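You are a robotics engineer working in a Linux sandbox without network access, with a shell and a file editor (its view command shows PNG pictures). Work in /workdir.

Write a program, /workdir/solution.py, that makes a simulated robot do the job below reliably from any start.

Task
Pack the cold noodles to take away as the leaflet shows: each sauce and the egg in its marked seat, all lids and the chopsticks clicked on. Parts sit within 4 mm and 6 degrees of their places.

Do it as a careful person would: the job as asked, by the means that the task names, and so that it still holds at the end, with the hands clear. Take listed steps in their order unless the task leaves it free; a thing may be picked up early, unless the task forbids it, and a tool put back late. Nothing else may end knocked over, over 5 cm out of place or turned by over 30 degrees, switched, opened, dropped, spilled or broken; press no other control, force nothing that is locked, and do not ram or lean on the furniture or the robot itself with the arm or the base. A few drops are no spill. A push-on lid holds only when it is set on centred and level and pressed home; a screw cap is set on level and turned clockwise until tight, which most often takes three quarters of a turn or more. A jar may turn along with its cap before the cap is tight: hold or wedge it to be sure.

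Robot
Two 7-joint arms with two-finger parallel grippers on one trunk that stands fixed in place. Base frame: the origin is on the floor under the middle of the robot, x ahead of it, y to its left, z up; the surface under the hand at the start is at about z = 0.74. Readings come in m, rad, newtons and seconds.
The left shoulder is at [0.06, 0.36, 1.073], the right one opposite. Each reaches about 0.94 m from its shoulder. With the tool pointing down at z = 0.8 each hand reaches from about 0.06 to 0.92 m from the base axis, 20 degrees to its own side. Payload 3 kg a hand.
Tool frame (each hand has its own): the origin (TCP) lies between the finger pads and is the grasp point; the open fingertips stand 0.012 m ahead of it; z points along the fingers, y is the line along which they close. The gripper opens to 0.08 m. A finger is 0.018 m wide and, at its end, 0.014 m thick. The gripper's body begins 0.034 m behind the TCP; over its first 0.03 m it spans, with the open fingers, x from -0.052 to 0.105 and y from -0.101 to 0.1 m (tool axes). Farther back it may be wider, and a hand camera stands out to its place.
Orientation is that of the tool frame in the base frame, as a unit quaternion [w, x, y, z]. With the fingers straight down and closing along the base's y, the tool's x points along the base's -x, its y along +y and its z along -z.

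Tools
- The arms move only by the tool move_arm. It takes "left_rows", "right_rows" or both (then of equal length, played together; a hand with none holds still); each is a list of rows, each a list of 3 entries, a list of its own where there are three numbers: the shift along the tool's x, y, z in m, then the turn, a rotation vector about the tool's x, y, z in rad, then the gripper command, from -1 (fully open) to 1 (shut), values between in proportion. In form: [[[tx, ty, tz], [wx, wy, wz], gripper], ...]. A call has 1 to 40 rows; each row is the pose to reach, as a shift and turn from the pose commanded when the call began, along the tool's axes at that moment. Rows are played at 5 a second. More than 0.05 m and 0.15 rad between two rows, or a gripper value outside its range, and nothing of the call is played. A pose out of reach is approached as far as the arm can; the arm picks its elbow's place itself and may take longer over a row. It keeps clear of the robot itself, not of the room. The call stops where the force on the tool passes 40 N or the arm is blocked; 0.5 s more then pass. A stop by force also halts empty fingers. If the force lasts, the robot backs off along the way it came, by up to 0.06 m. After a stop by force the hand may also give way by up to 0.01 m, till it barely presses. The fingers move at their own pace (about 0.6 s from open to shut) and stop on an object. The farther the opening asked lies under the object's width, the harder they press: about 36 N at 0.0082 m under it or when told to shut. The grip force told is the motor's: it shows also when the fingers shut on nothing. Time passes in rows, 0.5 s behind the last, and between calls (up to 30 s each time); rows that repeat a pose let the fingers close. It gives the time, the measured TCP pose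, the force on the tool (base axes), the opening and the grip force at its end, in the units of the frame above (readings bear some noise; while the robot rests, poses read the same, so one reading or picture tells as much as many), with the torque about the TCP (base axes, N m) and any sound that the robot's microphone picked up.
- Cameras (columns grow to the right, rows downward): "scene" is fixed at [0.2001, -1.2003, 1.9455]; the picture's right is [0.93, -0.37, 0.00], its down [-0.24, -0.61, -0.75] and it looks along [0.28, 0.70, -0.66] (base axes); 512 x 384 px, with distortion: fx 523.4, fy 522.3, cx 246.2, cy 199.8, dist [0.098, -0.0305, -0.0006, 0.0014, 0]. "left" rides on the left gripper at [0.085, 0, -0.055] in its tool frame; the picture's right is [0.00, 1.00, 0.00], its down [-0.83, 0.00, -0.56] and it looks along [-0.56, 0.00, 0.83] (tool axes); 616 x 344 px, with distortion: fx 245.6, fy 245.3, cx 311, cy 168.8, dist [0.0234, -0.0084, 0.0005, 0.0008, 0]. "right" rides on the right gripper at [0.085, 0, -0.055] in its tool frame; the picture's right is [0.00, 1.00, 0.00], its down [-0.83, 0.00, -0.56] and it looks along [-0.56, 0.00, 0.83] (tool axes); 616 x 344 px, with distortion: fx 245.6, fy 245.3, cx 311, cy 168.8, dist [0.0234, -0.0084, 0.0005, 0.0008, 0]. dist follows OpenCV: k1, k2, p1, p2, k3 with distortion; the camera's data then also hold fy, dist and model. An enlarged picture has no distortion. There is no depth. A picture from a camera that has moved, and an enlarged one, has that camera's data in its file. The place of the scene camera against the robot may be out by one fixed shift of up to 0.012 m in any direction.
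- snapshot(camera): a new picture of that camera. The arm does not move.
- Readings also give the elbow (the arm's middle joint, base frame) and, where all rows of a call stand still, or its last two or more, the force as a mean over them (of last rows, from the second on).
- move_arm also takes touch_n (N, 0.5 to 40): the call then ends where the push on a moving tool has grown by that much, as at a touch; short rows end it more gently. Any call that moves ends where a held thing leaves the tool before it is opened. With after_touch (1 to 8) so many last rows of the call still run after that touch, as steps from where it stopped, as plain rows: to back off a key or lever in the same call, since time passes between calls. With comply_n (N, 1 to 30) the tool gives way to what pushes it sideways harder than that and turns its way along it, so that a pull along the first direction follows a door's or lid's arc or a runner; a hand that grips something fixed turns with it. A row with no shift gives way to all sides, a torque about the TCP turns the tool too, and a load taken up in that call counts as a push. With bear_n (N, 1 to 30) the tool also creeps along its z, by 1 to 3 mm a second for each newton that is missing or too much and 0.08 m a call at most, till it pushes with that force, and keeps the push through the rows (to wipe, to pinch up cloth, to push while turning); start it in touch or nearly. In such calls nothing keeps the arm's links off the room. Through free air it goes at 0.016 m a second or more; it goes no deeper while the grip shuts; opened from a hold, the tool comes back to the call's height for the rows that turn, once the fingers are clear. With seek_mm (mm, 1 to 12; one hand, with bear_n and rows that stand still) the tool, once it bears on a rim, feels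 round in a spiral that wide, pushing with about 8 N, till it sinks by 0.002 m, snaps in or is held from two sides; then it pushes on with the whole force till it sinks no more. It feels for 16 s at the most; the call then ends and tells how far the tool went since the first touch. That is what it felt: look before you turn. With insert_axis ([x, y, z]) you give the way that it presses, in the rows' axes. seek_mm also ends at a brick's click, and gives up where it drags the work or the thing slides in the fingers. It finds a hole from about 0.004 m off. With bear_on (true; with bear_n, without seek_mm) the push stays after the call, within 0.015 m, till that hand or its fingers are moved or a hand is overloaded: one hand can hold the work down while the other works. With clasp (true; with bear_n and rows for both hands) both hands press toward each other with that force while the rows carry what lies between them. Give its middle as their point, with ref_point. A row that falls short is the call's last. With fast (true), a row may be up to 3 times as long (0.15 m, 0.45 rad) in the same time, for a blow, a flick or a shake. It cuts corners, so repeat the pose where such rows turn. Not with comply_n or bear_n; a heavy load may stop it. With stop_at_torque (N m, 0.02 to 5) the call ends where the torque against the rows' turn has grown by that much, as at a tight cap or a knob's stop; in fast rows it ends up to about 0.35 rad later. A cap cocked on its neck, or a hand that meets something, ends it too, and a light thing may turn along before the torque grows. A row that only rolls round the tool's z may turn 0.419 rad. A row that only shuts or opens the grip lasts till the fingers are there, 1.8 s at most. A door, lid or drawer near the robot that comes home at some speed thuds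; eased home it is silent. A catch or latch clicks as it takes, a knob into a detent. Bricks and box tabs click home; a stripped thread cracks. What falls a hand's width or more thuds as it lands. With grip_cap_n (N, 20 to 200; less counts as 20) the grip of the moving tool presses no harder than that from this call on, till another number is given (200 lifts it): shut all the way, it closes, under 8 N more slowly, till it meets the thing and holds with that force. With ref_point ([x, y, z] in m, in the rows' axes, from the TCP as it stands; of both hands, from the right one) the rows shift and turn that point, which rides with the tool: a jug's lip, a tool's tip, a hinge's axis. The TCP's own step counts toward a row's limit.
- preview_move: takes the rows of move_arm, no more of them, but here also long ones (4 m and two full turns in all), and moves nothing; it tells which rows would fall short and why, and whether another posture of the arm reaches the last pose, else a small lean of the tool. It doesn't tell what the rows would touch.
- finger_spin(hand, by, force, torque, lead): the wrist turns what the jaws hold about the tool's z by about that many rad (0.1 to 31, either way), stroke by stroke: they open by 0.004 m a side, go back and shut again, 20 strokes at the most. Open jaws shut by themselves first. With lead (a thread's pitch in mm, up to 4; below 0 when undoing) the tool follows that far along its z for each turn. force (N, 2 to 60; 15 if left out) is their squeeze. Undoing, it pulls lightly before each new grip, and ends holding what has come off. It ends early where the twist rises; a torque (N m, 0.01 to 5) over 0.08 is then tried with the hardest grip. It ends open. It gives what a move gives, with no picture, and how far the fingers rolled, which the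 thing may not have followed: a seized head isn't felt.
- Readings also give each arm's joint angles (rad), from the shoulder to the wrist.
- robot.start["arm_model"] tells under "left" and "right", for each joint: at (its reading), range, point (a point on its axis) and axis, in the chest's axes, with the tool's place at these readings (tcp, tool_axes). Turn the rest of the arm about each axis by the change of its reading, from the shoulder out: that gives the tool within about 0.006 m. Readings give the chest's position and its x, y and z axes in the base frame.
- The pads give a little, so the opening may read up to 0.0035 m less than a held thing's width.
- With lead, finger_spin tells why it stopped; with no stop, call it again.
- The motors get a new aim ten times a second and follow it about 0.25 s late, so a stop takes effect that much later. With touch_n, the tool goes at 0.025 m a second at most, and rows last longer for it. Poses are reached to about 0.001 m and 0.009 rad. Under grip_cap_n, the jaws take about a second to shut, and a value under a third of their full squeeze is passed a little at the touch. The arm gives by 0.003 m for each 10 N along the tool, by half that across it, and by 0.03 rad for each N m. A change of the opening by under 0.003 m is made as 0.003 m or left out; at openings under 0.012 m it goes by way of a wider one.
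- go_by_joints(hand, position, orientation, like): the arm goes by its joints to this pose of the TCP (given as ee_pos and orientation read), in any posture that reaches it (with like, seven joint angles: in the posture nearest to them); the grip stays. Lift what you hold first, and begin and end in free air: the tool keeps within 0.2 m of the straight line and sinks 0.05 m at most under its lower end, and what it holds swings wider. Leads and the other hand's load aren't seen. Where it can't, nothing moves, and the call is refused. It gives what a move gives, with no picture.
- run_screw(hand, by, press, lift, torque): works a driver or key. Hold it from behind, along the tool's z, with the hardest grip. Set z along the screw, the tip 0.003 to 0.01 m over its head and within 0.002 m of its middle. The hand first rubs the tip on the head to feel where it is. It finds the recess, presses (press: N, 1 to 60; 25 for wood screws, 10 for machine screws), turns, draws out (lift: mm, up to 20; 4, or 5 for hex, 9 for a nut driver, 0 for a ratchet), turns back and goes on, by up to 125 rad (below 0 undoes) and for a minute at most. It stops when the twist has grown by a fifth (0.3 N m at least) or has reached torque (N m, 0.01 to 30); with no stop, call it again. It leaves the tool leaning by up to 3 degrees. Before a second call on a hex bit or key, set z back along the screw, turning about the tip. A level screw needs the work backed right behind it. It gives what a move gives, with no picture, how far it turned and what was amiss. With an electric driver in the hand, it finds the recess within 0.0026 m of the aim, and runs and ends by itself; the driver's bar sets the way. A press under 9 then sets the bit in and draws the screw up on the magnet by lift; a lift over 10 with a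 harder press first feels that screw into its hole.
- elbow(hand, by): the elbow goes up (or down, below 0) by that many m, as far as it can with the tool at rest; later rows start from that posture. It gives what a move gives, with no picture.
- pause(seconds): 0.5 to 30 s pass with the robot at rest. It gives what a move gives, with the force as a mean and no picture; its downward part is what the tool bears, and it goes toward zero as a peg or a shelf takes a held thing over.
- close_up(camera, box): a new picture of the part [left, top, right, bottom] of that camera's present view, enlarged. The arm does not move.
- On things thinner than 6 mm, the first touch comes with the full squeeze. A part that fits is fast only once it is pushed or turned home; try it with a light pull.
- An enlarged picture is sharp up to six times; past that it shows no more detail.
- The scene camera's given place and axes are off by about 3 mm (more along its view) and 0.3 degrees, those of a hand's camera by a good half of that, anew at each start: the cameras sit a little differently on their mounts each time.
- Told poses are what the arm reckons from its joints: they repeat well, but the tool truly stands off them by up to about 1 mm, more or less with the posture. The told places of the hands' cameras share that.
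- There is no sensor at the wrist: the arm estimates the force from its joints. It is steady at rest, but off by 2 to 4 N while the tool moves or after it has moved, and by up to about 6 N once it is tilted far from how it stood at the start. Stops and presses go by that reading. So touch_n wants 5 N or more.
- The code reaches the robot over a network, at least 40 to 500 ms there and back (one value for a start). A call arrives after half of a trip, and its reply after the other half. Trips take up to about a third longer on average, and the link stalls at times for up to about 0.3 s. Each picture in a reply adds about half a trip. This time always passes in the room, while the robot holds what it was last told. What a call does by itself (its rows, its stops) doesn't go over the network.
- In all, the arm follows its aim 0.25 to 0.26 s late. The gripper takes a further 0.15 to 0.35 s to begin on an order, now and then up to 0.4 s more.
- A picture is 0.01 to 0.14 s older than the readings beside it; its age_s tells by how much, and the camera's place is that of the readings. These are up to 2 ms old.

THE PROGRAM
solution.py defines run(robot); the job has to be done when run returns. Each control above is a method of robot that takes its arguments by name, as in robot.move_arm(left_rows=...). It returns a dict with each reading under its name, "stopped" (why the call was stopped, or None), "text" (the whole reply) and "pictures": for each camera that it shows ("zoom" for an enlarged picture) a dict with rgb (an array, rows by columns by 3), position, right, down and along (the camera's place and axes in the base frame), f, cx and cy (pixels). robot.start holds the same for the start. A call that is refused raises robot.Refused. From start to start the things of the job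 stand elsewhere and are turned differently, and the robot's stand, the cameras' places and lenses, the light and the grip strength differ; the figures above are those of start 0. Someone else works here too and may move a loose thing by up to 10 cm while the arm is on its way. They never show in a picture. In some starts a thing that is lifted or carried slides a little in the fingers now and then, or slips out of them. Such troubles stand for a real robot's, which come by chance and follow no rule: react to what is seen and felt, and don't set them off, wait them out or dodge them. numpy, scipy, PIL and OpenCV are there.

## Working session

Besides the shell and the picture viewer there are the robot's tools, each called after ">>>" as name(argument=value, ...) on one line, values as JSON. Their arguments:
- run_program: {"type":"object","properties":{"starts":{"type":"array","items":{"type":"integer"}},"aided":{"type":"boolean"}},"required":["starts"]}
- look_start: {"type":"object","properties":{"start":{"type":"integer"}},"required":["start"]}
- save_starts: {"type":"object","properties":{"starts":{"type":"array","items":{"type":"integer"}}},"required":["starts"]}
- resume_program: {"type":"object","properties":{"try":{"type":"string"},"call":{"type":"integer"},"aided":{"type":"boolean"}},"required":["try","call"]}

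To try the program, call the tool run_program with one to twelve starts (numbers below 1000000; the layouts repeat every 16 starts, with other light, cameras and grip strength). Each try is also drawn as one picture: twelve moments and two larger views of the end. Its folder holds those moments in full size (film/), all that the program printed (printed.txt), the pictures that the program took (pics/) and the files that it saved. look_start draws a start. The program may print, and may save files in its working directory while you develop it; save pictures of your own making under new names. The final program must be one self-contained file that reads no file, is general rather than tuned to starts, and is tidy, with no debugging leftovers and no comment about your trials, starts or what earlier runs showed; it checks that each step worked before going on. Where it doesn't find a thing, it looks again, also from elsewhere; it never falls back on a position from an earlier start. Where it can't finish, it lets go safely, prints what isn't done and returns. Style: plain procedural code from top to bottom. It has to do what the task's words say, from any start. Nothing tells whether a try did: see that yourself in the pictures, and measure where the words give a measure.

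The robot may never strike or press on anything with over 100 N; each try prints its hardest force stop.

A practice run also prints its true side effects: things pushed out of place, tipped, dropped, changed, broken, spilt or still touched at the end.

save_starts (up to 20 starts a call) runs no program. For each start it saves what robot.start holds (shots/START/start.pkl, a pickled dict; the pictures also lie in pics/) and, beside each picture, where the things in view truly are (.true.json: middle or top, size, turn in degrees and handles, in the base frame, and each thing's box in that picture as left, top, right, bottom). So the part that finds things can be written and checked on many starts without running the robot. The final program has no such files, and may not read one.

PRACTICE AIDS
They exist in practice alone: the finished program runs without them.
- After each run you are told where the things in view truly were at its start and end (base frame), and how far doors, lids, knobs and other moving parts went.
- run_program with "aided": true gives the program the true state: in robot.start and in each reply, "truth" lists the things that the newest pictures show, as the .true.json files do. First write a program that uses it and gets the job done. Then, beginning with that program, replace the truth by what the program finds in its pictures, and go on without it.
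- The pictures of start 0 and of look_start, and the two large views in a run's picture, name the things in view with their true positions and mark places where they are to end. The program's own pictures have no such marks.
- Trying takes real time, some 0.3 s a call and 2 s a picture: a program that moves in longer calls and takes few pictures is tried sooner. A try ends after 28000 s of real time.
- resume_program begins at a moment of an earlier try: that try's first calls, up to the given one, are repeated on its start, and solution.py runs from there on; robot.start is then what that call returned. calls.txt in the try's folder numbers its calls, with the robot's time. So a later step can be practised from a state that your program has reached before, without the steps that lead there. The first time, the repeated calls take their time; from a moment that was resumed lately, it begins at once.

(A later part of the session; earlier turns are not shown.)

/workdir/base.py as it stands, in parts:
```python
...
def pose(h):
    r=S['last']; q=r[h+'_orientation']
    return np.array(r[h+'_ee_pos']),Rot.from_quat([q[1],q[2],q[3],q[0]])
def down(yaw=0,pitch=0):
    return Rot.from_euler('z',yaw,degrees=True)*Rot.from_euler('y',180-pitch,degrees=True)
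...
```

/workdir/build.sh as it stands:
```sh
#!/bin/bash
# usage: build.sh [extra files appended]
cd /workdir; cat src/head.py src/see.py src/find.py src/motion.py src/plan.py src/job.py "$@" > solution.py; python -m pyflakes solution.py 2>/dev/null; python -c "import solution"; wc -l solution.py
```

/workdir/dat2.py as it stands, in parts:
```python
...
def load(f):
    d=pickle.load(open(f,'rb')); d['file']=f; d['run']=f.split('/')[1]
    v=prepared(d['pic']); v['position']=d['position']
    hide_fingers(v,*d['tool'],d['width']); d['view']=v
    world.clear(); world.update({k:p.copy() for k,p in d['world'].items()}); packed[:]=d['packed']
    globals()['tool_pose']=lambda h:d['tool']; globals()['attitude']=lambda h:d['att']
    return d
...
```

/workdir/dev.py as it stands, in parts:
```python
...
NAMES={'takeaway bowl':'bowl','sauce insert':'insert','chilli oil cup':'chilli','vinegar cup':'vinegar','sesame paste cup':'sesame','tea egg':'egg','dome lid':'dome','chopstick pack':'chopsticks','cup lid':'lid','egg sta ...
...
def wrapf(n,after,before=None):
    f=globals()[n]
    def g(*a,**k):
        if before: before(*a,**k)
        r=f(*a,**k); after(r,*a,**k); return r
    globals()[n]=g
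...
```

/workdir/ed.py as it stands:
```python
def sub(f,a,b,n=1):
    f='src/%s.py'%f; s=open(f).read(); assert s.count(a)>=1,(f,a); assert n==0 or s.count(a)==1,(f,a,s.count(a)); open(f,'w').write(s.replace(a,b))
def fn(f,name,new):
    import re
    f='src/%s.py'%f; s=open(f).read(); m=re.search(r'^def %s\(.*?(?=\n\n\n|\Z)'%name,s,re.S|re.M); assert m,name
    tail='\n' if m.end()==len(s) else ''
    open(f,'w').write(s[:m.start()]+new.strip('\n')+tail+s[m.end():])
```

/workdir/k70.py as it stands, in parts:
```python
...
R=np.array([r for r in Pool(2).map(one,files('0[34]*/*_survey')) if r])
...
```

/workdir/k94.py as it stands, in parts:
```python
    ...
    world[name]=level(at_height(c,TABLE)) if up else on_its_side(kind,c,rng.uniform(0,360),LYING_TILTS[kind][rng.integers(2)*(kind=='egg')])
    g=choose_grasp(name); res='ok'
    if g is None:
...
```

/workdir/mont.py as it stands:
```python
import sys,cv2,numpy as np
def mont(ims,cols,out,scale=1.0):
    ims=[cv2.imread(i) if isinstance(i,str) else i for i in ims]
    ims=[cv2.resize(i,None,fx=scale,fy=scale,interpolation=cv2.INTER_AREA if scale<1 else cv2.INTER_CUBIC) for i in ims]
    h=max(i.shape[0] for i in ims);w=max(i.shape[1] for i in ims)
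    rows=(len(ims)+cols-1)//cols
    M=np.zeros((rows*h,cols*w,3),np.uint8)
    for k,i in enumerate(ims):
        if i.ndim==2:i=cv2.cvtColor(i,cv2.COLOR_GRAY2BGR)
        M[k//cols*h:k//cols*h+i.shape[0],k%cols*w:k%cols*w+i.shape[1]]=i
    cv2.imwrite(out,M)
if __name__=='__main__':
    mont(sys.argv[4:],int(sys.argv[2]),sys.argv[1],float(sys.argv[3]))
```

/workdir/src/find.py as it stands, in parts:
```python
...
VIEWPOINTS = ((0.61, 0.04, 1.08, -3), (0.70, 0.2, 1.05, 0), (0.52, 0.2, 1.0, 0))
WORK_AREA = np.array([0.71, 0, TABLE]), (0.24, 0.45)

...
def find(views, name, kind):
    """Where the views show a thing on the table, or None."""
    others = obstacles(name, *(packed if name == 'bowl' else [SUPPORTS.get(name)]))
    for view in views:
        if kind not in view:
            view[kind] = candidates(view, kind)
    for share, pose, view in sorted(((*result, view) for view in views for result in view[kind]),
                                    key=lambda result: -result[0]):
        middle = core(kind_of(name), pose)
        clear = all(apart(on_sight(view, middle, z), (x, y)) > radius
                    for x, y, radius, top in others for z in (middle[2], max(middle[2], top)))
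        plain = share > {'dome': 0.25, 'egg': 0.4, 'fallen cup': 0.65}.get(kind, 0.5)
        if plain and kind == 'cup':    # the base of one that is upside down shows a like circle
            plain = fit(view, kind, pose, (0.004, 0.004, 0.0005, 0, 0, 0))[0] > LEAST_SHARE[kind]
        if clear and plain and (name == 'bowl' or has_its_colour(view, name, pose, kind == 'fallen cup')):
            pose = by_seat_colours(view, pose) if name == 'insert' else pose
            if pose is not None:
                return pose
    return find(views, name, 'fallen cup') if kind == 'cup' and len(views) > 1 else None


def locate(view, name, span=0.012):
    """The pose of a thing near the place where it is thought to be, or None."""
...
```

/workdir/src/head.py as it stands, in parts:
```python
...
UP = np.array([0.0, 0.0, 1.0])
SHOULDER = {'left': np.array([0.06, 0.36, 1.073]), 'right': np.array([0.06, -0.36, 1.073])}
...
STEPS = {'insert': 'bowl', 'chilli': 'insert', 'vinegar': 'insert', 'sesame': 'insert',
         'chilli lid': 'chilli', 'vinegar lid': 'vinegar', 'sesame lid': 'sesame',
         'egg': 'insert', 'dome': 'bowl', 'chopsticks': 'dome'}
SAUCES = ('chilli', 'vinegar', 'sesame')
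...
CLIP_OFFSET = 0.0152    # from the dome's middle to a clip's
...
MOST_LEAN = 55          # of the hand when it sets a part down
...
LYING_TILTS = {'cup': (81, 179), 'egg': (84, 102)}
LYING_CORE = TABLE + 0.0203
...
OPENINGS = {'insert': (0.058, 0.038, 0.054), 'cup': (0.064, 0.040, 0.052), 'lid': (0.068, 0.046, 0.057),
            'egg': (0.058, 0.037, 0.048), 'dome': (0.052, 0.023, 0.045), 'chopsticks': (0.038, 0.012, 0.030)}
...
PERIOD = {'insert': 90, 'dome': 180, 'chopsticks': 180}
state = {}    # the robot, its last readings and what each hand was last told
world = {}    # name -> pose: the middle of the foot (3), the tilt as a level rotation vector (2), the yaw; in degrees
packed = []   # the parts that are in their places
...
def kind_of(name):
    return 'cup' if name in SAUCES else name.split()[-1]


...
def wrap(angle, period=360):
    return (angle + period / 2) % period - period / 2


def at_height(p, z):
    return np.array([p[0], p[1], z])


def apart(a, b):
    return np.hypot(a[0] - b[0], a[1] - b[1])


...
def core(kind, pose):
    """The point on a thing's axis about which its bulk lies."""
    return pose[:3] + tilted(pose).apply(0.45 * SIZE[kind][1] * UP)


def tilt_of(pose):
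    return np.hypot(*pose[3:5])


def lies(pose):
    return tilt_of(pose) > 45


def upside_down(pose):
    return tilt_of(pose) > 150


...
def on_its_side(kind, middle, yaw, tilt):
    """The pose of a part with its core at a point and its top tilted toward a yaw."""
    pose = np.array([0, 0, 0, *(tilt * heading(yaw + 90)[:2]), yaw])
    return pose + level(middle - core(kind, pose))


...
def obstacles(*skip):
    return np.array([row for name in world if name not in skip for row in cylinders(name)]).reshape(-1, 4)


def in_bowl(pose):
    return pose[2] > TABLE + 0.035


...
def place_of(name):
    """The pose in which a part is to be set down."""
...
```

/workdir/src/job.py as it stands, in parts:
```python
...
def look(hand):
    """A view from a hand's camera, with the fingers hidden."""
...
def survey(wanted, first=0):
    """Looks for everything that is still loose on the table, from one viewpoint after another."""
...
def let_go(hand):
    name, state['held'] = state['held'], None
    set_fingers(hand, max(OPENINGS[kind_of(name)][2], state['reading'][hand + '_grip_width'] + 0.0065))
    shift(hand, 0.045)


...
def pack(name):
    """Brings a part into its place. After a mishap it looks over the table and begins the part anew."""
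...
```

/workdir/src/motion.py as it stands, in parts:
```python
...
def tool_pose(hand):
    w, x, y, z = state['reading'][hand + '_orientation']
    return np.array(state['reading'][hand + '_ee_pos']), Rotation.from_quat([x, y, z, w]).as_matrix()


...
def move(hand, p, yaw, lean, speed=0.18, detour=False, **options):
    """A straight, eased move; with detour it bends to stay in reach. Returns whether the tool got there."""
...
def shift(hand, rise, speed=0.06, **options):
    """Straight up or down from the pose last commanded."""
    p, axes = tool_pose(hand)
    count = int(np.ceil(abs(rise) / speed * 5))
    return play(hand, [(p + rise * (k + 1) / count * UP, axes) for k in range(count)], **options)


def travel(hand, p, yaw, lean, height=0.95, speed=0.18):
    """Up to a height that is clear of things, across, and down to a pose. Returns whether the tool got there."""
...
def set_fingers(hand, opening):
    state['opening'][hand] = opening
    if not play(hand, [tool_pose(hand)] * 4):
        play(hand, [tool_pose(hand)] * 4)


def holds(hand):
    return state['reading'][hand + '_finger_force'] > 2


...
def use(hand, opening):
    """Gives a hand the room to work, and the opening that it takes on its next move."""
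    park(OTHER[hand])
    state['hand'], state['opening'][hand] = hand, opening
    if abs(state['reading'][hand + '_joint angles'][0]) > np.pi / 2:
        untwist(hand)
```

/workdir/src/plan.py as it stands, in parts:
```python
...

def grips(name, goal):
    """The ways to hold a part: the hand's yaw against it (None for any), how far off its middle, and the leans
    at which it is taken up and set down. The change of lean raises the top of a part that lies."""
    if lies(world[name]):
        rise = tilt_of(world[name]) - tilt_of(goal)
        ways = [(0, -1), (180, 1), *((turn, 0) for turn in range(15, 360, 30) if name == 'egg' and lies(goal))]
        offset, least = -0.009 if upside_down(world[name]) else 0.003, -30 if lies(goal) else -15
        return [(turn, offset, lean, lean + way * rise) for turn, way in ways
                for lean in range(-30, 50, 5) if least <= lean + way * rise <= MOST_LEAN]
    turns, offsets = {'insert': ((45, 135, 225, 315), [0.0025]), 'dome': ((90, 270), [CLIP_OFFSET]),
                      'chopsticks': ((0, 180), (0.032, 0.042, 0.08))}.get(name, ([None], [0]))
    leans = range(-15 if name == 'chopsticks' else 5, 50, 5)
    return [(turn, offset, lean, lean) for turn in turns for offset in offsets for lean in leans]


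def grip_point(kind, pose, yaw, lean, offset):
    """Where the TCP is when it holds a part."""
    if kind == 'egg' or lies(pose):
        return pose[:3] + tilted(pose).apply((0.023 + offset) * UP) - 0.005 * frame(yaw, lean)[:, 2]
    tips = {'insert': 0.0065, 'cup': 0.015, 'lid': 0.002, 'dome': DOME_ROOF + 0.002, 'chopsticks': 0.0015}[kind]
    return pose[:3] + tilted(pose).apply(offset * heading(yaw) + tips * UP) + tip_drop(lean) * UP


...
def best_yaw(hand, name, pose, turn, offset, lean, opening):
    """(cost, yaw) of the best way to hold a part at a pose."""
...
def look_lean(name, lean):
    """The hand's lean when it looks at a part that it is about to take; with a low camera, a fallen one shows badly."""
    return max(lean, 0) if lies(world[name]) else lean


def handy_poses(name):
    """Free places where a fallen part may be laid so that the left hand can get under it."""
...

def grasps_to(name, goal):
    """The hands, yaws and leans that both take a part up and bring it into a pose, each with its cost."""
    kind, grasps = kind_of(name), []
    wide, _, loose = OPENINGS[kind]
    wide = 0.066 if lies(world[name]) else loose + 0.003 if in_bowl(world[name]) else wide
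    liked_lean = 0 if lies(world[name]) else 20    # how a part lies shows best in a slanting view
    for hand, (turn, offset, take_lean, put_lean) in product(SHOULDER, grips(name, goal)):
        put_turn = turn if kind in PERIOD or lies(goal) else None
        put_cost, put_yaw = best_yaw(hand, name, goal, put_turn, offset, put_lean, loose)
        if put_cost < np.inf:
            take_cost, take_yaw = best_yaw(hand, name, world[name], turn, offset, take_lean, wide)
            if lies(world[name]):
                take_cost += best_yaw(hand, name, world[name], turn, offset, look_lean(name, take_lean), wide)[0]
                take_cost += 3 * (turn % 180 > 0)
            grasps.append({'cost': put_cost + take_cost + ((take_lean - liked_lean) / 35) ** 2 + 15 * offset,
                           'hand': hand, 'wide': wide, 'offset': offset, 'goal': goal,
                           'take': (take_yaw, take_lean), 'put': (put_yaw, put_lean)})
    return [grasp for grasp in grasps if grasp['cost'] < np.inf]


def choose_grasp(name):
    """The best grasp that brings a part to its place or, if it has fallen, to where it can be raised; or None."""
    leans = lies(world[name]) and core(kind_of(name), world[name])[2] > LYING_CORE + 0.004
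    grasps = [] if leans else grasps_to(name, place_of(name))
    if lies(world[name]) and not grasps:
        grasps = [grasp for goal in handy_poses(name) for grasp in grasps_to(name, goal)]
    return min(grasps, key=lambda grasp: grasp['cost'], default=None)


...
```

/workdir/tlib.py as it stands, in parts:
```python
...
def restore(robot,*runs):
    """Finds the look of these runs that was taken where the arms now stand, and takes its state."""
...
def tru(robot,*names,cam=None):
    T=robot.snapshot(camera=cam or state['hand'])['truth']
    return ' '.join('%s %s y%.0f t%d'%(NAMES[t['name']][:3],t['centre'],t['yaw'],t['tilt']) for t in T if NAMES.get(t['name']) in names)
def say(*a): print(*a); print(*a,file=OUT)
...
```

View /workdir/m.png

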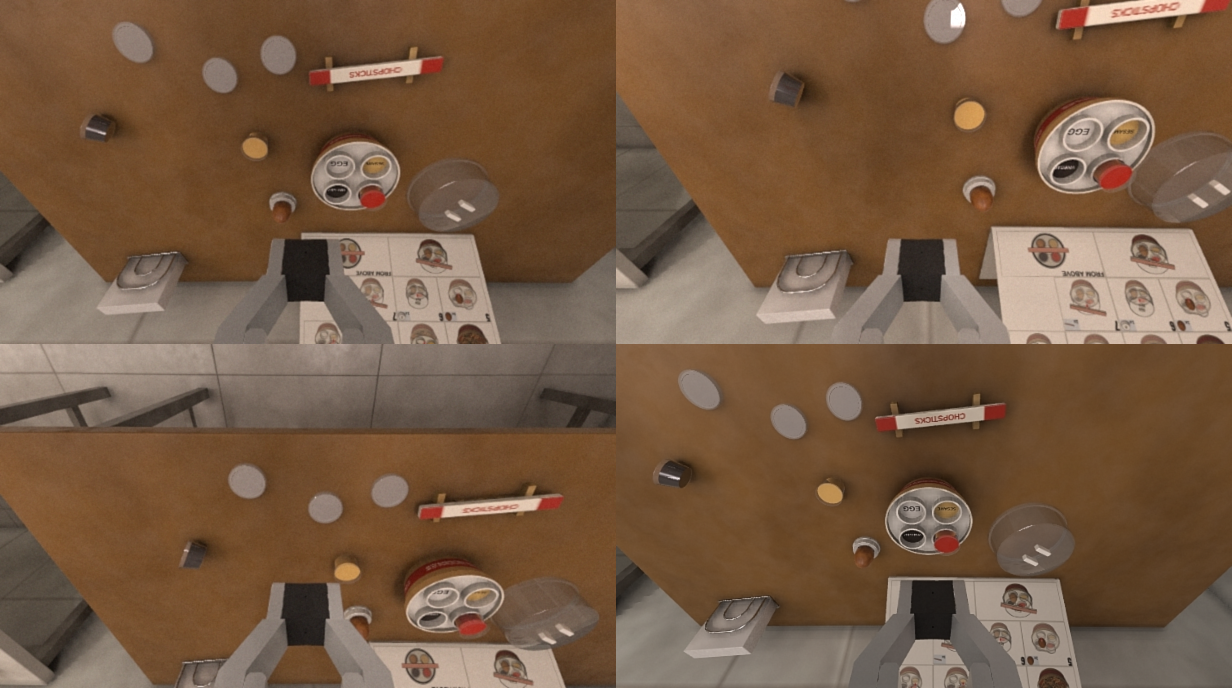

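```bash
cd /workdir; python - <<'E'
from ed import *
fn('plan','grips','''
def grips(name, goal):
    """The ways to hold a part: the hand's yaw against it (None for any), how far off its middle, and the leans
    at which it is taken up and set down. The change of lean raises the top of a part that lies; held aslant,
    such a part can only be laid elsewhere."""
    if lies(world[name]):
        rise, least = tilt_of(world[name]) - tilt_of(goal), -30 if lies(goal) else -15
        offset = -0.009 if upside_down(world[name]) else 0.003
        ways = [(0, offset, -rise), (180, offset, rise)]
        if lies(goal) and not upside_down(world[name]):
            ways += [(turn, offset if name == 'egg' else -0.009, 0) for turn in range(15, 360, 15)
                     if 0 < abs(wrap(turn, 180)) <= (90 if name == 'egg' else 45)]
        return [(turn, offset, lean, lean + change) for turn, offset, change in ways
                for lean in range(-30, 50, 5) if least <= lean + change <= MOST_LEAN]
    turns, offsets = {'insert': ((45, 135, 225, 315), [0.0025]), 'dome': ((90, 270), [CLIP_OFFSET]),
                      'chopsticks': ((0, 180), (0.032, 0.042, 0.08))}.get(name, ([None], [0]))
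    leans = range(-15 if name == 'chopsticks' else 5, 50, 5)
    return [(turn, offset, lean, lean) for turn in turns for offset in offsets for lean in leans]
''')
fn('plan','grasps_to','''
def best_grasp(name, goals):
    """The best hand, yaws and leans to take a part up and bring it into one of some like poses; or None."""
    kind, fallen, grasps = kind_of(name), lies(world[name]), []
    wide, _, loose = OPENINGS[kind]
    wide = 0.066 if fallen else loose + 0.003 if in_bowl(world[name]) else wide
    liked_lean = 0 if fallen else 20    # how a part lies shows best in a slanting view
    for hand, (turn, offset, take_lean, put_lean) in product(SHOULDER, grips(name, goals[0]) if goals else []):
        cost, take_yaw = best_yaw(hand, name, world[name], turn, offset, take_lean, wide)
        cost += ((take_lean - liked_lean) / 35) ** 2 + 15 * offset
        if fallen:
            cost += best_yaw(hand, name, world[name], turn, offset, look_lean(name, take_lean), wide)[0]
            cost += (3 + abs(wrap(turn, 180)) / 45) * (turn % 180 > 0)
        for goal in goals if cost < np.inf else []:
            put_turn = turn if kind in PERIOD or lies(goal) else None
            put_cost, put_yaw = best_yaw(hand, name, goal, put_turn, offset, put_lean, loose)
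            grasps.append({'cost': cost + put_cost, 'hand': hand, 'wide': wide, 'offset': offset, 'goal': goal,
                           'take': (take_yaw, take_lean), 'put': (put_yaw, put_lean)})
    return min((grasp for grasp in grasps if grasp['cost'] < np.inf), key=lambda grasp: grasp['cost'], default=None)
''')
fn('plan','choose_grasp','''
def choose_grasp(name):
    """The best grasp that brings a part to its place or, if it has fallen, to where it can be raised; or None."""
    leans = lies(world[name]) and core(kind_of(name), world[name])[2] > LYING_CORE + 0.004
    grasp = None if leans else best_grasp(name, [place_of(name)])
    return best_grasp(name, handy_poses(name)) if grasp is None and lies(world[name]) else grasp
''')
sub('find','''    """Where the views show a thing on the table, or None."""
''','''    """Where the views show a thing on the table, or None. The more views it takes, the fainter a fit may be."""
    least = {'dome': 0.25, 'egg': 0.4, 'fallen cup': 0.65}.get(kind, 0.5) * min(1.0, 1.1 - 0.05 * len(views))
''')
sub('find',"""        plain = share > {'dome': 0.25, 'egg': 0.4, 'fallen cup': 0.65}.get(kind, 0.5)
""","""        plain = share > least
""")
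sub('find',"(0.24, 0.45)","(0.24, 0.5)")
E
cat k88.py; (timeout 560 python k94.py 1 200 egg > o1.txt &  timeout 560 python k94.py 2 200 cup > o2.txt; wait); cat o1.txt o2.txt
```

```text
from dat2 import *
import time,collections
rng=np.random.default_rng(int(sys.argv[1])); N=collections.Counter(); B=collections.defaultdict(list)
runs={}
for r in sorted(glob.glob('runs/04[0256]_start*')):
    if len(glob.glob(r+'/state_*.pk'))==10: runs[int(r.split('start')[1])%16]=r
def displace(n,group):
    o=obstacles(*group,*([SUPPORTS[n]] if n in SUPPORTS else []))
    for _ in range(200):
        dlt=level(rng.uniform(.04,.1)*heading(rng.uniform(0,360)),rng.normal(0,3)); old=dict(world)
        for g in group: world[g]=world[g]+(dlt if g==n else dlt*[1,1,1,1,1,0])
        c=np.array(cylinders(n))
        if (np.hypot(c[:,None,0]-o[:,0],c[:,None,1]-o[:,1])-c[:,None,2]-o[:,2]).min()>0.015 and c[:,0].min()-c[0,2]>0.54 and c[:,0].max()+c[0,2]<0.97: return True
        world.update(old)
    return False
for lay,r in sorted(runs.items()):
    for sf in sorted(glob.glob(r+'/state_*.pk')):
        for what in ('part','part','bowl'):
            s=pickle.load(open(sf,'rb')); world.clear(); world.update(s['world']); packed[:]=s['packed']; n=list(STEPS)[len(packed)]
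            if what=='bowl' and n!='insert': continue
            if not (displace(n,[n]) if what=='part' else displace('bowl',['bowl',*packed])): continue
            k=kind_of(n) if what=='part' else 'bowl'; N[k]+=1
            if what=='part':
                g=choose_grasp(n)
                if g is None: B[k].append((lay,*world[n][[0,1,5]].round(2).tolist()))
            else:
                for n in STEPS:
                    g=choose_grasp(n)
                    if g is None: B[k].append((lay,n,*world['bowl'][:2].round(2).tolist())); break
                    world[n]=place_of(n); packed.append(n)
print(len(runs))
for k in N: print(k,N[k],len(B[k]),B[k][:12])
7 egg lie [ 0.89  -0.082] bowl gap 63 other gap 6 [45, 90, 135, 180]
7 egg lie [ 1.022 -0.082] bowl gap 167 other gap 115 []
3 egg lie [ 0.916 -0.182] bowl gap 156 other gap 35 []
6 egg lie [ 0.926 -0.073] bowl gap 128 other gap 35 []
Counter({'ok': 31, 'no': 3, 'fix': 1})
8 vinegar lie [ 0.893 -0.237] bowl gap 215 other gap 84 []
8 sesame lie [ 0.795 -0.062] bowl gap 17 other gap 16 [45, 90, 135, 180]
12 chilli lie [ 0.853 -0.012] bowl gap 26 other gap 115 [90, 135]
15 sesame lie [ 0.853 -0.182] bowl gap 154 other gap 0 []
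3 chilli lie [ 0.88  -0.275] bowl gap 230 other gap 130 []
4 vinegar lie [ 0.793 -0.095] bowl gap 31 other gap 18 []
8 vinegar lie [ 0.883 -0.223] bowl gap 198 other gap 67 []
Counter({'ok': 110, 'no': 5, 'fix': 2})
```

```bash
cd /workdir; cat > k97.py <<'E'
from dat2 import *
import time,collections
rng=np.random.default_rng(int(sys.argv[1])); name0=sys.argv[3]
runs={}
for r in sorted(glob.glob('runs/04[0256]_start*')):
    if len(glob.glob(r+'/state_*.pk'))==10: runs[int(r.split('start')[1])%16]=sorted(glob.glob(r+'/state_*.pk'))
t0=time.time(); R=[]
while time.time()-t0<float(sys.argv[2]):
    k=rng.integers(16); name=name0 if name0=='egg' else SAUCES[rng.integers(3)]
    S=pickle.load(open(runs[k][list(STEPS).index(name)],'rb')); world.clear(); world.update(S['world']); packed[:]=S['packed']
    kind=kind_of(name)
    for _ in range(100):
        c=at_height(world[name],LYING_CORE)+[*rng.normal(0,.05,2),0]; o=obstacles(name)
        if (np.hypot(*(o[:,:2]-c[:2]).T)-o[:,2]).min()>0.021: break
    world[name]=on_its_side(kind,c,rng.uniform(0,360),LYING_TILTS[kind][rng.integers(2)*(kind=='egg')])
    g=choose_grasp(name); res='direct' if g and not lies(g['goal']) else 'relay' if g and abs(wrap(g['take'][0]-world[name][5],180))<1 else 'askew'
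    if g is None:
        H=handy_poses(name); goal=on_its_side(kind,c,90,LYING_TILTS[kind][0])
        takes=[(h[0],t,l) for h in SHOULDER for t,o,l,_ in grips(name,goal) if max(best_yaw(h,name,world[name],t,o,x,.066)[0] for x in (l,max(l,0)))<np.inf]
        takes0=[(h[0],t,l) for h in SHOULDER for t,o,l,_ in grips(name,goal) if best_yaw(h,name,world[name],t,o,l,.066)[0]<np.inf]
        res='noput' if takes else 'nolook' if takes0 else 'notake'
        o=obstacles(name,'bowl',*packed)
        print(k,name,res,c[:2].round(3),int(world[name][5]),'gaps %.0f %.0f'%(1000*(apart(c,world['bowl'])-.097),1000*((np.hypot(*(o[:,:2]-c[:2]).T)-o[:,2]).min()-.021)),takes0[:4],sorted({round(float(h[1]),1) for h in H}),flush=True)
    elif lies(g['goal']):
        world[name]=g['goal']; g=choose_grasp(name)
        if g is None or lies(g['goal']): res+=' then stuck'
    R.append(res)
print(collections.Counter(R))
E
(timeout 560 python k97.py 1 400 egg > o1.txt &  timeout 560 python k97.py 2 400 cup > o2.txt; wait); cat o1.txt o2.txt
```

```text
15 egg noput [ 0.849 -0.047] 272 gaps 29 53 [('r', 345, 35), ('r', 345, 40), ('r', 345, 45)] [0.3, 0.4]
7 egg notake [ 1.007 -0.086] 218 gaps 157 100 [] [-0.1, 0.2, 0.3, 0.4]
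3 egg noput [ 0.915 -0.174] 273 gaps 149 27 [('r', 75, -30), ('r', 90, -30), ('r', 105, -30), ('r', 120, -30)] [0.2, 0.3, 0.4]
6 egg notake [ 0.92  -0.077] 171 gaps 125 27 [] [0.2, 0.3, 0.4]
0 egg notake [ 0.96  -0.123] 167 gaps 173 108 [] [0.2, 0.3, 0.4]
6 egg noput [ 0.939 -0.239] 187 gaps 251 88 [('r', 0, 35), ('r', 0, 40), ('r', 0, 45), ('r', 15, 35)] [0.2, 0.3, 0.4]
15 egg noput [ 0.853 -0.039] 347 gaps 26 62 [('r', 270, 45)] [0.3, 0.4]
6 egg noput [ 0.911 -0.082] 254 gaps 121 17 [('r', 285, 45), ('r', 300, 40), ('r', 300, 45)] [0.2, 0.3, 0.4]
0 egg notake [ 0.826 -0.014] 71 gaps 1 26 [] [0.2, 0.3, 0.4]
3 egg notake [ 1.017 -0.051] 333 gaps 144 65 [] [0.2, 0.3, 0.4]
11 egg noput [ 0.888 -0.096] 257 gaps 106 41 [('r', 90, -30), ('r', 105, -30), ('r', 105, -25), ('r', 120, -30)] [0.2, 0.3, 0.4]
3 egg notake [ 0.936 -0.046] 191 gaps 69 5 [] [0.2, 0.3, 0.4]
11 egg noput [ 0.805 -0.044] 243 gaps 16 5 [('r', 15, 15), ('r', 15, 20), ('r', 15, 25), ('r', 15, 30)] [0.2, 0.3, 0.4]
13 egg notake [0.888 0.005] 262 gaps 7 87 [] [0.2, 0.3, 0.4]
8 egg noput [ 0.849 -0.082] 227 gaps 58 5 [('r', 15, 25), ('r', 15, 30), ('r', 15, 35), ('r', 15, 40)] [0.2, 0.3, 0.4]
6 egg noput [ 0.823 -0.083] 248 gaps 57 4 [('r', 0, 20), ('r', 0, 25), ('r', 0, 30), ('r', 0, 35)] [0.2, 0.3, 0.4]
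3 egg notake [ 0.884 -0.033] 233 gaps 18 18 [] [0.2, 0.3, 0.4]
6 egg noput [ 0.859 -0.196] 273 gaps 172 19 [('r', 30, -30), ('r', 30, -25), ('r', 30, -20), ('r', 30, -15)] [0.2, 0.3, 0.4]
Counter({'relay': 54, 'askew': 19, 'direct': 10, 'noput': 10, 'notake': 8})
8 chilli notake [ 0.866 -0.052] 87 gaps 46 39 [] [0.1, 0.2, 0.3, 0.4]
6 sesame noput [ 0.792 -0.104] 249 gaps 59 19 [('r', 45, 5), ('r', 210, 20), ('r', 210, 25), ('r', 225, -5)] [0.2, 0.3, 0.4]
12 chilli noput [ 0.821 -0.005] 254 gaps 3 116 [('r', 0, 20), ('r', 0, 25), ('r', 0, 30), ('r', 0, 35)] [0.2, 0.3, 0.4]
6 vinegar noput [ 0.905 -0.246] 187 gaps 237 78 [('r', 0, 15), ('r', 0, 20), ('r', 0, 25), ('r', 0, 30)] [0.2, 0.3, 0.4]
12 chilli noput [ 0.87  -0.045] 219 gaps 63 91 [('r', 15, 35), ('r', 15, 40), ('r', 15, 45), ('r', 30, 45)] [0.2, 0.3, 0.4]
15 vinegar nolook [ 0.886 -0.114] 184 gaps 106 26 [('r', 180, -20), ('r', 225, -30), ('r', 225, -25)] [0.2, 0.3, 0.4]
7 chilli notake [ 0.84  -0.085] 84 gaps 43 2 [] [0.2, 0.3, 0.4]
Counter({'relay': 64, 'direct': 64, 'askew': 29, 'noput': 4, 'notake': 2, 'nolook': 1})
```

```bash
cd /workdir; python - <<'E'
from ed import *
fn('plan','handy_poses','''
def free_poses(name):
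    """Poses near the robot and clear of other things in which a fallen part may be laid."""
    kind, things = kind_of(name), obstacles(name)
    tilt = 110 if upside_down(world[name]) else LYING_TILTS[kind][0]    # from there a cup sinks onto its side
    poses = [on_its_side(kind, np.array([x, y, LYING_CORE]), yaw, tilt)
             for x, y, yaw in product((0.63, 0.68), np.arange(-0.35, 0.41, 0.05), (60, 90, 120))]
    return [pose for pose in poses if (np.hypot(*(things[:, :2] - pose[:2]).T) - things[:, 2]).min() > 0.045]
''')
fn('plan','choose_grasp','''
def choose_grasp(name):
    """The best grasp that brings a part to its place, or None. A fallen part may first have to be laid
    where the left hand gets under it, or at least where there is more room."""
    kind = kind_of(name)
    leans = lies(world[name]) and core(kind, world[name])[2] > LYING_CORE + 0.004
    grasp = None if leans else best_grasp(name, [place_of(name)])
    if grasp is not None or not lies(world[name]):
        return grasp
    free = free_poses(name)
    handy = [pose for pose in free if best_yaw('left', name, pose, 180, 0, -30, OPENINGS[kind][0])[0] < 0.1]
    return best_grasp(name, handy) or best_grasp(name, free)
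''')
s=open('k97.py').read().replace('handy_poses','free_poses').replace("""        if g is None or lies(g['goal']): res+=' then stuck'""","""        if g is not None and lies(g['goal']): res+=' twice'; world[name]=g['goal']; g=choose_grasp(name)
        if g is None or lies(g['goal']): res+=' then stuck'""")
open('k97.py','w').write(s)
E
(timeout 560 python k97.py 1 450 egg > o1.txt &  timeout 560 python k97.py 2 450 cup > o2.txt; wait); cut -c1-130 o1.txt o2.txt
```

```text
Counter({'relay twice then stuck': 13, 'direct': 4, 'askew twice then stuck': 4, 'askew': 2})
8 chilli notake [ 0.866 -0.052] 87 gaps 46 39 [] [-0.4, -0.1, 0.1, 0.2, 0.3, 0.4]
15 vinegar nolook [ 0.886 -0.114] 184 gaps 106 26 [('r', 180, -20), ('r', 225, -30), ('r', 225, -25)] [-0.4, -0.3, 0.2, 0.3, 0.4]
7 chilli notake [ 0.84  -0.085] 84 gaps 43 2 [] [-0.4, -0.3, -0.2, 0.1, 0.2, 0.3, 0.4]
5 sesame notake [ 0.729 -0.042] 347 gaps 9 30 [] [-0.4, -0.3, -0.2, -0.1, 0.2, 0.3, 0.4]
3 chilli notake [ 0.849 -0.051] 155 gaps 10 26 [] [-0.4, -0.1, 0.1, 0.2, 0.3, 0.4]
Counter({'direct': 74, 'relay': 66, 'askew': 35, 'relay twice then stuck': 6, 'notake': 4, 'askew twice then stuck': 2, 'relay twi
```

```bash
cd /workdir; python - <<'E'
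from ed import *
sub('plan',"""    handy = [pose for pose in free if best_yaw('left', name, pose, 180, 0, -30, OPENINGS[kind][0])[0] < 0.1]
""","""    handy = [pose for pose in free
             if all(best_yaw('left', name, pose, 180, 0, lean, OPENINGS[kind][0])[0] < 0.1 for lean in (-30, 0))]
""")
E
sed -i 's/^print(collections.Counter(R))/[print(k,v) for k,v in collections.Counter(R).items()]/' k97.py
(timeout 560 python k97.py 1 450 egg > o1.txt &  timeout 560 python k97.py 2 450 cup > o2.txt; wait); cut -c1-130 o1.txt o2.txt
```

```text
7 egg notake [ 1.007 -0.086] 218 gaps 157 100 [] [-0.4, -0.3, -0.2, -0.1, -0.0, 0.1, 0.2, 0.3, 0.4]
6 egg notake [ 0.92  -0.077] 171 gaps 125 27 [] [-0.4, -0.3, -0.2, -0.1, 0.2, 0.3, 0.4]
0 egg notake [ 0.96  -0.123] 167 gaps 173 108 [] [-0.4, -0.3, -0.2, -0.1, 0.2, 0.3, 0.4]
0 egg notake [ 0.826 -0.014] 71 gaps 1 26 [] [-0.4, -0.3, -0.2, -0.1, 0.2, 0.3, 0.4]
3 egg notake [ 1.017 -0.051] 333 gaps 144 65 [] [-0.4, -0.3, -0.2, -0.1, 0.1, 0.2, 0.3, 0.4]
3 egg notake [ 0.936 -0.046] 191 gaps 69 5 [] [-0.4, -0.3, -0.2, -0.1, 0.1, 0.2, 0.3, 0.4]
13 egg notake [0.888 0.005] 262 gaps 7 87 [] [-0.4, -0.3, -0.2, -0.1, -0.0, 0.2, 0.3, 0.4]
askew 19
relay 56
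direct 10
notake 7
relay twice 2
askew twice 1
8 chilli notake [ 0.866 -0.052] 87 gaps 46 39 [] [-0.4, -0.1, 0.1, 0.2, 0.3, 0.4]
15 vinegar nolook [ 0.886 -0.114] 184 gaps 106 26 [('r', 180, -20), ('r', 225, -30), ('r', 225, -25)] [-0.4, -0.3, 0.2, 0.3, 0.4]
7 chilli notake [ 0.84  -0.085] 84 gaps 43 2 [] [-0.4, -0.3, -0.2, 0.1, 0.2, 0.3, 0.4]
5 sesame notake [ 0.729 -0.042] 347 gaps 9 30 [] [-0.4, -0.3, -0.2, -0.1, 0.2, 0.3, 0.4]
3 chilli notake [ 0.849 -0.051] 155 gaps 10 26 [] [-0.4, -0.1, 0.1, 0.2, 0.3, 0.4]
12 chilli notake [ 0.761 -0.023] 171 gaps 14 66 [] [-0.3, 0.2, 0.3, 0.4]
relay 88
direct 87
askew 46
askew twice 5
notake 5
relay twice 3
nolook 1
```

```bash
cd /workdir; cat > tq.py <<'E'

exec(open('/workdir/tlib.py').read())
def _test(robot):
    global grips,best_grasp
    hand=restore(robot,'051_start195')
    state['held']=None
    survey(['vinegar'])
    g0,b0,n=grips,best_grasp,[0]
    def forced(name,goal):
        G=g0(name,goal)
        return [g for g in G if abs(wrap(g[0],180))==(45,30,45)[n[0]] and (abs(g[2])>=(0,25,15)[n[0]])] if n[0]<3 else G
    grips=forced
    best_grasp=lambda name,goals:b0(name,[g for g in goals if g[1]<0] if n[0]<2 and len(goals)>1 else goals)
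    def after(r,*a): say('relay',n[0],r,tru(robot,'vinegar'),world['vinegar'].round(3)); n[0]+=1
    wrapf('put_down',after)
    pack('vinegar'); say(tru(robot,'vinegar','insert'))
E
./build.sh dev.py tq.py; timeout 500 python k88.py 1 | cut -c1-400
```

```text
1219 solution.py
16
insert 32 0 []
bowl 16 3 [(3, 'egg', 0.78, -0.01), (9, 'vinegar', 0.83, 0.08), (13, 'vinegar', 0.87, 0.03)]
cup 96 0 []
lid 96 0 []
egg 32 1 [(7, 0.92, -0.06, -4.99)]
dome 32 0 []
chopsticks 32 0 []
```

>>> resume_program(try="051_start195", call=64, aided=true)

```text
start 195: the program ran to its end; ended at 438 s after 62 calls; force stops 0; side effects: none; picture: runs/053_start195/film.png
truly, at the start (base frame, m): takeaway bowl middle [0.793, 0.04, 0.771], turned -92.0 degrees; sauce insert middle [0.64, 0.279, 0.748], turned -98.0 degrees; chilli oil cup middle [0.827, -0.165, 0.755], turned -112.0 degrees; vinegar cup middle [0.702, -0.254, 0.755], turned -129.0 degrees; sesame paste cup middle [0.753, -0.135, 0.755], turned -82.0 degrees; tea egg middle [0.909, -0.097, 0.771], turned -91.0 degrees; cup lid middle [0.606, -0.084, 0.744], turned -96.0 degrees; cup lid middle [0.635, -0.175, 0.744], turned -80.0 degrees; cup lid middle [0.591, -0.286, 0.744], turned -75.0 degrees; dome lid middle [0.868, 0.246, 0.775], turned -120.0 degrees; chopstick pack middle [0.624, 0.056, 0.757], turned -84.0 degrees; chopstick rest middle [0.625, 0.051, 0.746], turned -84.0 degrees
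truly, at the end (base frame, m): takeaway bowl middle [0.793, 0.04, 0.771], turned -92.0 degrees; sauce insert middle [0.793, 0.04, 0.8], turned -90.0 degrees; chilli oil cup middle [0.823, 0.071, 0.811], turned -170.0 degrees; vinegar cup middle [0.618, 0.085, 0.777], turned 22.0 degrees; sesame paste cup middle [0.753, -0.135, 0.755], turned -82.0 degrees; tea egg middle [0.909, -0.097, 0.771], turned -91.0 degrees; cup lid middle [0.606, -0.084, 0.744], turned -96.0 degrees; cup lid middle [0.635, -0.175, 0.744], turned -80.0 degrees; cup lid middle [0.591, -0.286, 0.744], turned -75.0 degrees; dome lid middle [0.868, 0.246, 0.775], turned -120.0 degrees; chopstick pack middle [0.625, 0.057, 0.757], turned -84.0 degrees; chopstick rest middle [0.625, 0.05, 0.746], turned -84.0 degrees
restored /workdir/runs/051_start195/015_survey.pk 0.0003
relay 0 True vin [0.679, -0.351, 0.761] y26 t81 [  0.686  -0.361   0.759 -70.574 -40.904 120.034]
relay 1 True vin [0.678, -0.349, 0.761] y28 t82 [  0.687  -0.361   0.758 -70.185 -40.449 120.033]
relay 2 False vin [0.618, 0.085, 0.777] y22 t0 [  0.642   0.103   0.942 -81.173  -8.464  95.955]
packed 2 t=421 cpu=172 | ins0.0 chi1.3 !!vin217.9 dz-34 !!ses205.0 dz-56 !!lid266.7 dz-81 !!lid169.4 dz-81 !!lid124.6 dz-81 !!egg180.9 dz-52 !!dom219.2 dz-57 y-30 !!cho307.8 dz-102 y36 | survey(vinegar)@0; thud@45; slip@45; survey(vinegar)@46; CRASH else [name], attempt)
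    ~~~~~~^^^^^^^^^^^^^^^^^^^^^^^^^^^^^^^^^^^^^^^^^^^^^^^^^^^
  File "solution.py", line 1152, in g
    r=f(*a,**k); after(r,*a,**k); return r
  File "solution.py", line 903, in survey
    raise Trouble('not found: ' + ', '.join(missing))
<run_path>.Trouble: not found: vinegar
```

```bash
cd /workdir; grep -v "survey" runs/053_start195/log.txt | cut -c1-230 | head -50
```

```text
=== PACK vinegar call 4
 grasp vinegar {'cost': 3.98, 'hand': 'right', 'wide': 0.07, 'offset': -0.01, 'goal': [0.69, -0.36, 0.76, -70.15, -40.5, 120.0], 'take': [105.48, 0.0], 'put': [-15.0, 0.0]}
 look 3 go_over right call 8 t 211.1
  locate vinegar [   0.7261   -0.3769    0.7582   71.0519  -38.8924 -118.6954] err [ 7.1 12.1 12.2] dyaw 0.0 tilt 81/81
  go_over vinegar True call 8
   move True call 9 off [-0.2 -0.6  0.7] [ 0.1 -0.2] F [-0.6, 0.7, 1.3]
 look 4 pick_up right call 10 t 215.0
  locate vinegar [   0.725    -0.3768    0.7582   71.3991  -38.2514 -118.1797] err [ 6.  12.2 12.2] dyaw 0.0 tilt 81/81
   move True call 11 off [0.7 0.5 0. ] [-0.1  0.2] F [0.6, 1.2, 0.4]
   fingers 0.0400 0.0488 29.5
  pick_up vinegar True call 12
   move True call 16 off [-0.6 -0.   0. ] [-0.1 -0.2] F [-0.5, 0.5, 0.2]
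   fingers 0.0553 0.055 0.1
relay 0 True vin [0.679, -0.351, 0.761] y26 t81 [  0.686  -0.361   0.759 -70.574 -40.904 120.034]
 grasp vinegar {'cost': 4.07, 'hand': 'right', 'wide': 0.07, 'offset': -0.01, 'goal': [0.69, -0.36, 0.76, -70.15, -40.5, 120.0], 'take': [150.03, -25.0], 'put': [150.0, -25.0]}
 look 5 go_over right call 24 t 250.1
  locate vinegar [  0.6863  -0.3643   0.7582 -71.756  -37.5776 117.6404] err [  7.3 -13.3  12.2] dyaw 0.0 tilt 81/81
  go_over vinegar True call 24
   move True call 25 off [ 0.5 -0.1  0.2] [ 0.1 -0. ] F [-0.4, 1.8, 0.4]
 look 6 pick_up right call 26 t 254.0
  locate vinegar [  0.6864  -0.3647   0.7582 -72.2321 -36.654  116.9054] err [  7.4 -13.7  12.2] dyaw 0.0 tilt 81/81
   move True call 27 off [-0.1 -0.   0.1] [-0.   0.3] F [1.7, -0.8, -0.1]
   fingers 0.0400 0.0495 30.8
  pick_up vinegar True call 28
   move True call 32 off [0.3 0.4 0.3] [-0.   0.2] F [-0.1, 0.1, 0.5]
   fingers 0.0558 0.0552 0.1
relay 1 True vin [0.678, -0.349, 0.761] y28 t82 [  0.687  -0.361   0.758 -70.185 -40.449 120.033]
 grasp vinegar {'cost': 4.3, 'hand': 'right', 'wide': 0.07, 'offset': -0.01, 'goal': [0.63, 0.24, 0.76, -81.0, 0.0, 90.0], 'take': [75.03, -20.0], 'put': [45.0, -20.0]}
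 look 7 go_over right call 39 t 281.6
  locate vinegar [  0.6846  -0.3645   0.7582 -72.0665 -36.9786 117.1632] err [  6.6 -15.5  12.2] dyaw 0.0 tilt 81/82
  go_over vinegar True call 39
   move True call 40 off [ 0.2 -0.   0. ] [0.  0.1] F [1.3, 0.1, 0.7]
 look 8 pick_up right call 41 t 285.5
  locate vinegar [  0.6843  -0.3643   0.7582 -72.0439 -37.0226 117.1982] err [  6.3 -15.3  12.2] dyaw 0.0 tilt 81/82
   move True call 42 off [-0.6  1.1  0.6] [ 0.2 -0.3] F [0.4, 1.1, 1.1]
   fingers 0.0400 0.0491 27.7
  pick_up vinegar True call 43
   >> call 45 299.5 heard: thud
NOTE thud@45
   >> call 45 299.5 stopped in row 21 (right hand): the held thing left the tool; the commanded pose is now the measured one
NOTE slip@45
   move False call 45 off [  10.9 -133.5   -0.8] [6.1 0.1] F [0.0, 0.5, -0.6]
relay 2 False vin [0.618, 0.085, 0.777] y22 t0 [  0.642   0.103   0.942 -81.173  -8.464  95.955]
Traceback (most recent call last):
  File "solution.py", line 1200, in run
    try: (globals().get('_test') or _run)(spy)
         ~~~~~~~~~~~~~~~~~~~~~~~~~~~~~~~~^^^^^
  File "solution.py", line 1219, in _test
    pack('vinegar'); say(tru(robot,'vinegar','insert'))
    ~~~~^^^^^^^^^^^
```

```bash
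cd /workdir; cat > tq.py <<'E'

exec(open('/workdir/tlib.py').read())
def _test(robot):
    hand=restore(robot,'051_start195')
    state['held']=None
    survey(['vinegar']); name='vinegar'; hand='right'
    def rel():
        t=[t for t in robot.snapshot(camera=hand)['truth'] if NAMES.get(t['name'])==name][0]; p,A=tool_pose(hand)
        return '%s t%d w%.1f f%.0f'%(((np.array(t['centre'])-p)@A*1000).round().astype(int),t['tilt'],1000*state['reading'][hand+'_grip_width'],state['reading'][hand+'_finger_force'])
    for turn,lean in ((45,-20),(-45,-20),(45,25),(-45,25),(45,0),(30,-25),(-30,30),(15,-25),(45,40),(-45,-30)):
        use(hand,.066); c=core('cup',world[name])
        travel(hand,c+.07*UP,60,0,.85)
        pose=locate(look(hand),name)
        if pose is None: survey([name]); use(hand,.066); travel(hand,core('cup',world[name])+.07*UP,60,0); pose=locate(look(hand),name)
        if pose is None or not lies(pose): say('not lying',pose); break
        world[name]=pose; yaw=wrap(pose[5]+turn-60,180)+60; p=grip_point('cup',pose,yaw,lean,-.009)
        move(hand,p+.04*UP,yaw,lean); move(hand,p,yaw,lean,.05,touch_n=9)
        set_fingers(hand,.040); out=[rel()]
        state['held']=name; shift(hand,.015,.12); q=np.array([.72,-.40,p[2]])
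        for k in range(3):
            for x in (.66,.76): move(hand,np.array([x,-.40,p[2]+.015]),yaw,lean,.12)
            out.append(rel() if holds(hand) else 'LOST')
        move(hand,q+.01*UP,yaw,lean); move(hand,q,yaw,lean,.02,touch_n=7); let_go(hand); robot.pause(seconds=1)
        say(turn,lean,' | '.join(out))
E
./build.sh dev.py tq.py
```

```text
1227 solution.py
```

>>> resume_program(try="051_start195", call=64, aided=true)

```text
start 195: the program ran to its end; ended at 736 s after 254 calls; force stops 0; side effects: none; picture: runs/054_start195/film.png
truly, at the start (base frame, m): takeaway bowl middle [0.793, 0.04, 0.771], turned -92.0 degrees; sauce insert middle [0.64, 0.279, 0.748], turned -98.0 degrees; chilli oil cup middle [0.827, -0.165, 0.755], turned -112.0 degrees; vinegar cup middle [0.702, -0.254, 0.755], turned -129.0 degrees; sesame paste cup middle [0.753, -0.135, 0.755], turned -82.0 degrees; tea egg middle [0.909, -0.097, 0.771], turned -91.0 degrees; cup lid middle [0.606, -0.084, 0.744], turned -96.0 degrees; cup lid middle [0.635, -0.175, 0.744], turned -80.0 degrees; cup lid middle [0.591, -0.286, 0.744], turned -75.0 degrees; dome lid middle [0.868, 0.246, 0.775], turned -120.0 degrees; chopstick pack middle [0.624, 0.056, 0.757], turned -84.0 degrees; chopstick rest middle [0.625, 0.051, 0.746], turned -84.0 degrees
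truly, at the end (base frame, m): takeaway bowl middle [0.793, 0.04, 0.771], turned -92.0 degrees; sauce insert middle [0.793, 0.04, 0.8], turned -90.0 degrees; chilli oil cup middle [0.823, 0.071, 0.811], turned -170.0 degrees; vinegar cup middle [0.716, -0.399, 0.761], turned 60.0 degrees; sesame paste cup middle [0.753, -0.135, 0.755], turned -82.0 degrees; tea egg middle [0.909, -0.097, 0.771], turned -91.0 degrees; cup lid middle [0.606, -0.084, 0.744], turned -96.0 degrees; cup lid middle [0.635, -0.175, 0.744], turned -80.0 degrees; cup lid middle [0.591, -0.286, 0.744], turned -75.0 degrees; dome lid middle [0.868, 0.246, 0.775], turned -120.0 degrees; chopstick pack middle [0.624, 0.056, 0.757], turned -84.0 degrees; egg stand middle [0.909, -0.097, 0.747], turned -91.0 degrees; paper napkins middle [1.126, -0.45, 0.806], turned -82.0 degrees; napkin holder middle [1.126, -0.45, 0.787], turned -82.0 degrees
restored /workdir/runs/051_start195/015_survey.pk 0.0003
45 -20 [ 0 -2  5] t82 w49.1 f30 | [ 0 -2  5] t82 w49.1 f30 | [-1 -2  5] t82 w48.4 f28 | [-1 -2  5] t82 w48.4 f29
-45 -20 [1 3 4] t82 w49.3 f31 | [1 2 4] t82 w49.3 f31 | [0 1 5] t82 w49.3 f31 | [0 1 5] t82 w49.3 f31
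45 25 [ 1 -2  5] t82 w49.5 f29 | [ 0 -2  5] t81 w49.5 f29 | [-1 -2  5] t82 w49.3 f29 | [ 0 -2  5] t82 w49.3 f29
-45 25 [0 2 5] t82 w49.5 f30 | LOST | LOST | LOST
45 0 [0 2 4] t82 w49.3 f30 | [-1  2  5] t82 w49.3 f29 | [0 2 4] t82 w49.3 f30 | [-1  3  5] t82 w49.3 f30
30 -25 [-1  2  5] t82 w49.5 f30 | [-1  2  5] t81 w49.5 f30 | [-1  2  6] t82 w49.1 f28 | [-3  3  6] t81 w48.6 f26
-30 30 [-1  2  4] t82 w49.5 f31 | [-1  2  5] t82 w49.5 f32 | [-1  2  5] t82 w49.5 f32 | [-1  1  5] t82 w49.5 f31
15 -25 [ 2 -1  4] t82 w43.3 f12 | [ 3 -2  5] t82 w43.3 f13 | [ 3 -1  5] t82 w43.3 f12 | LOST
45 40 [-26  -1  43] t81 w40.0 f0 | LOST | LOST | LOST
-45 -30 [-1  1  5] t82 w49.1 f30 | [-1  2  5] t82 w49.1 f30 | [-1  1  5] t81 w49.1 f31 | [-1  2  5] t82 w49.1 f30
packed 2 t=733 cpu=193 | ins0.0 chi1.3 !!vin423.0 dz-50 t81 !!ses205.0 dz-56 !!lid266.7 dz-81 !!lid168.5 dz-81 !!lid124.6 dz-81 !!egg180.9 dz-52 !!dom219.2 dz-57 y-30 !!cho309.3 dz-102 y36 | survey(vinegar)@0; slip@84; survey(vinegar)@97; slip@188; survey(vinegar)@196; reach@205; reach@206; reach@211; reach@213; reach@215; reach@216; reach@217; survey(vinegar)@224
```

```bash
cd /workdir; ./build.sh dev.py; cp -r src old/src_055
```

```text
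1203 solution.py
```

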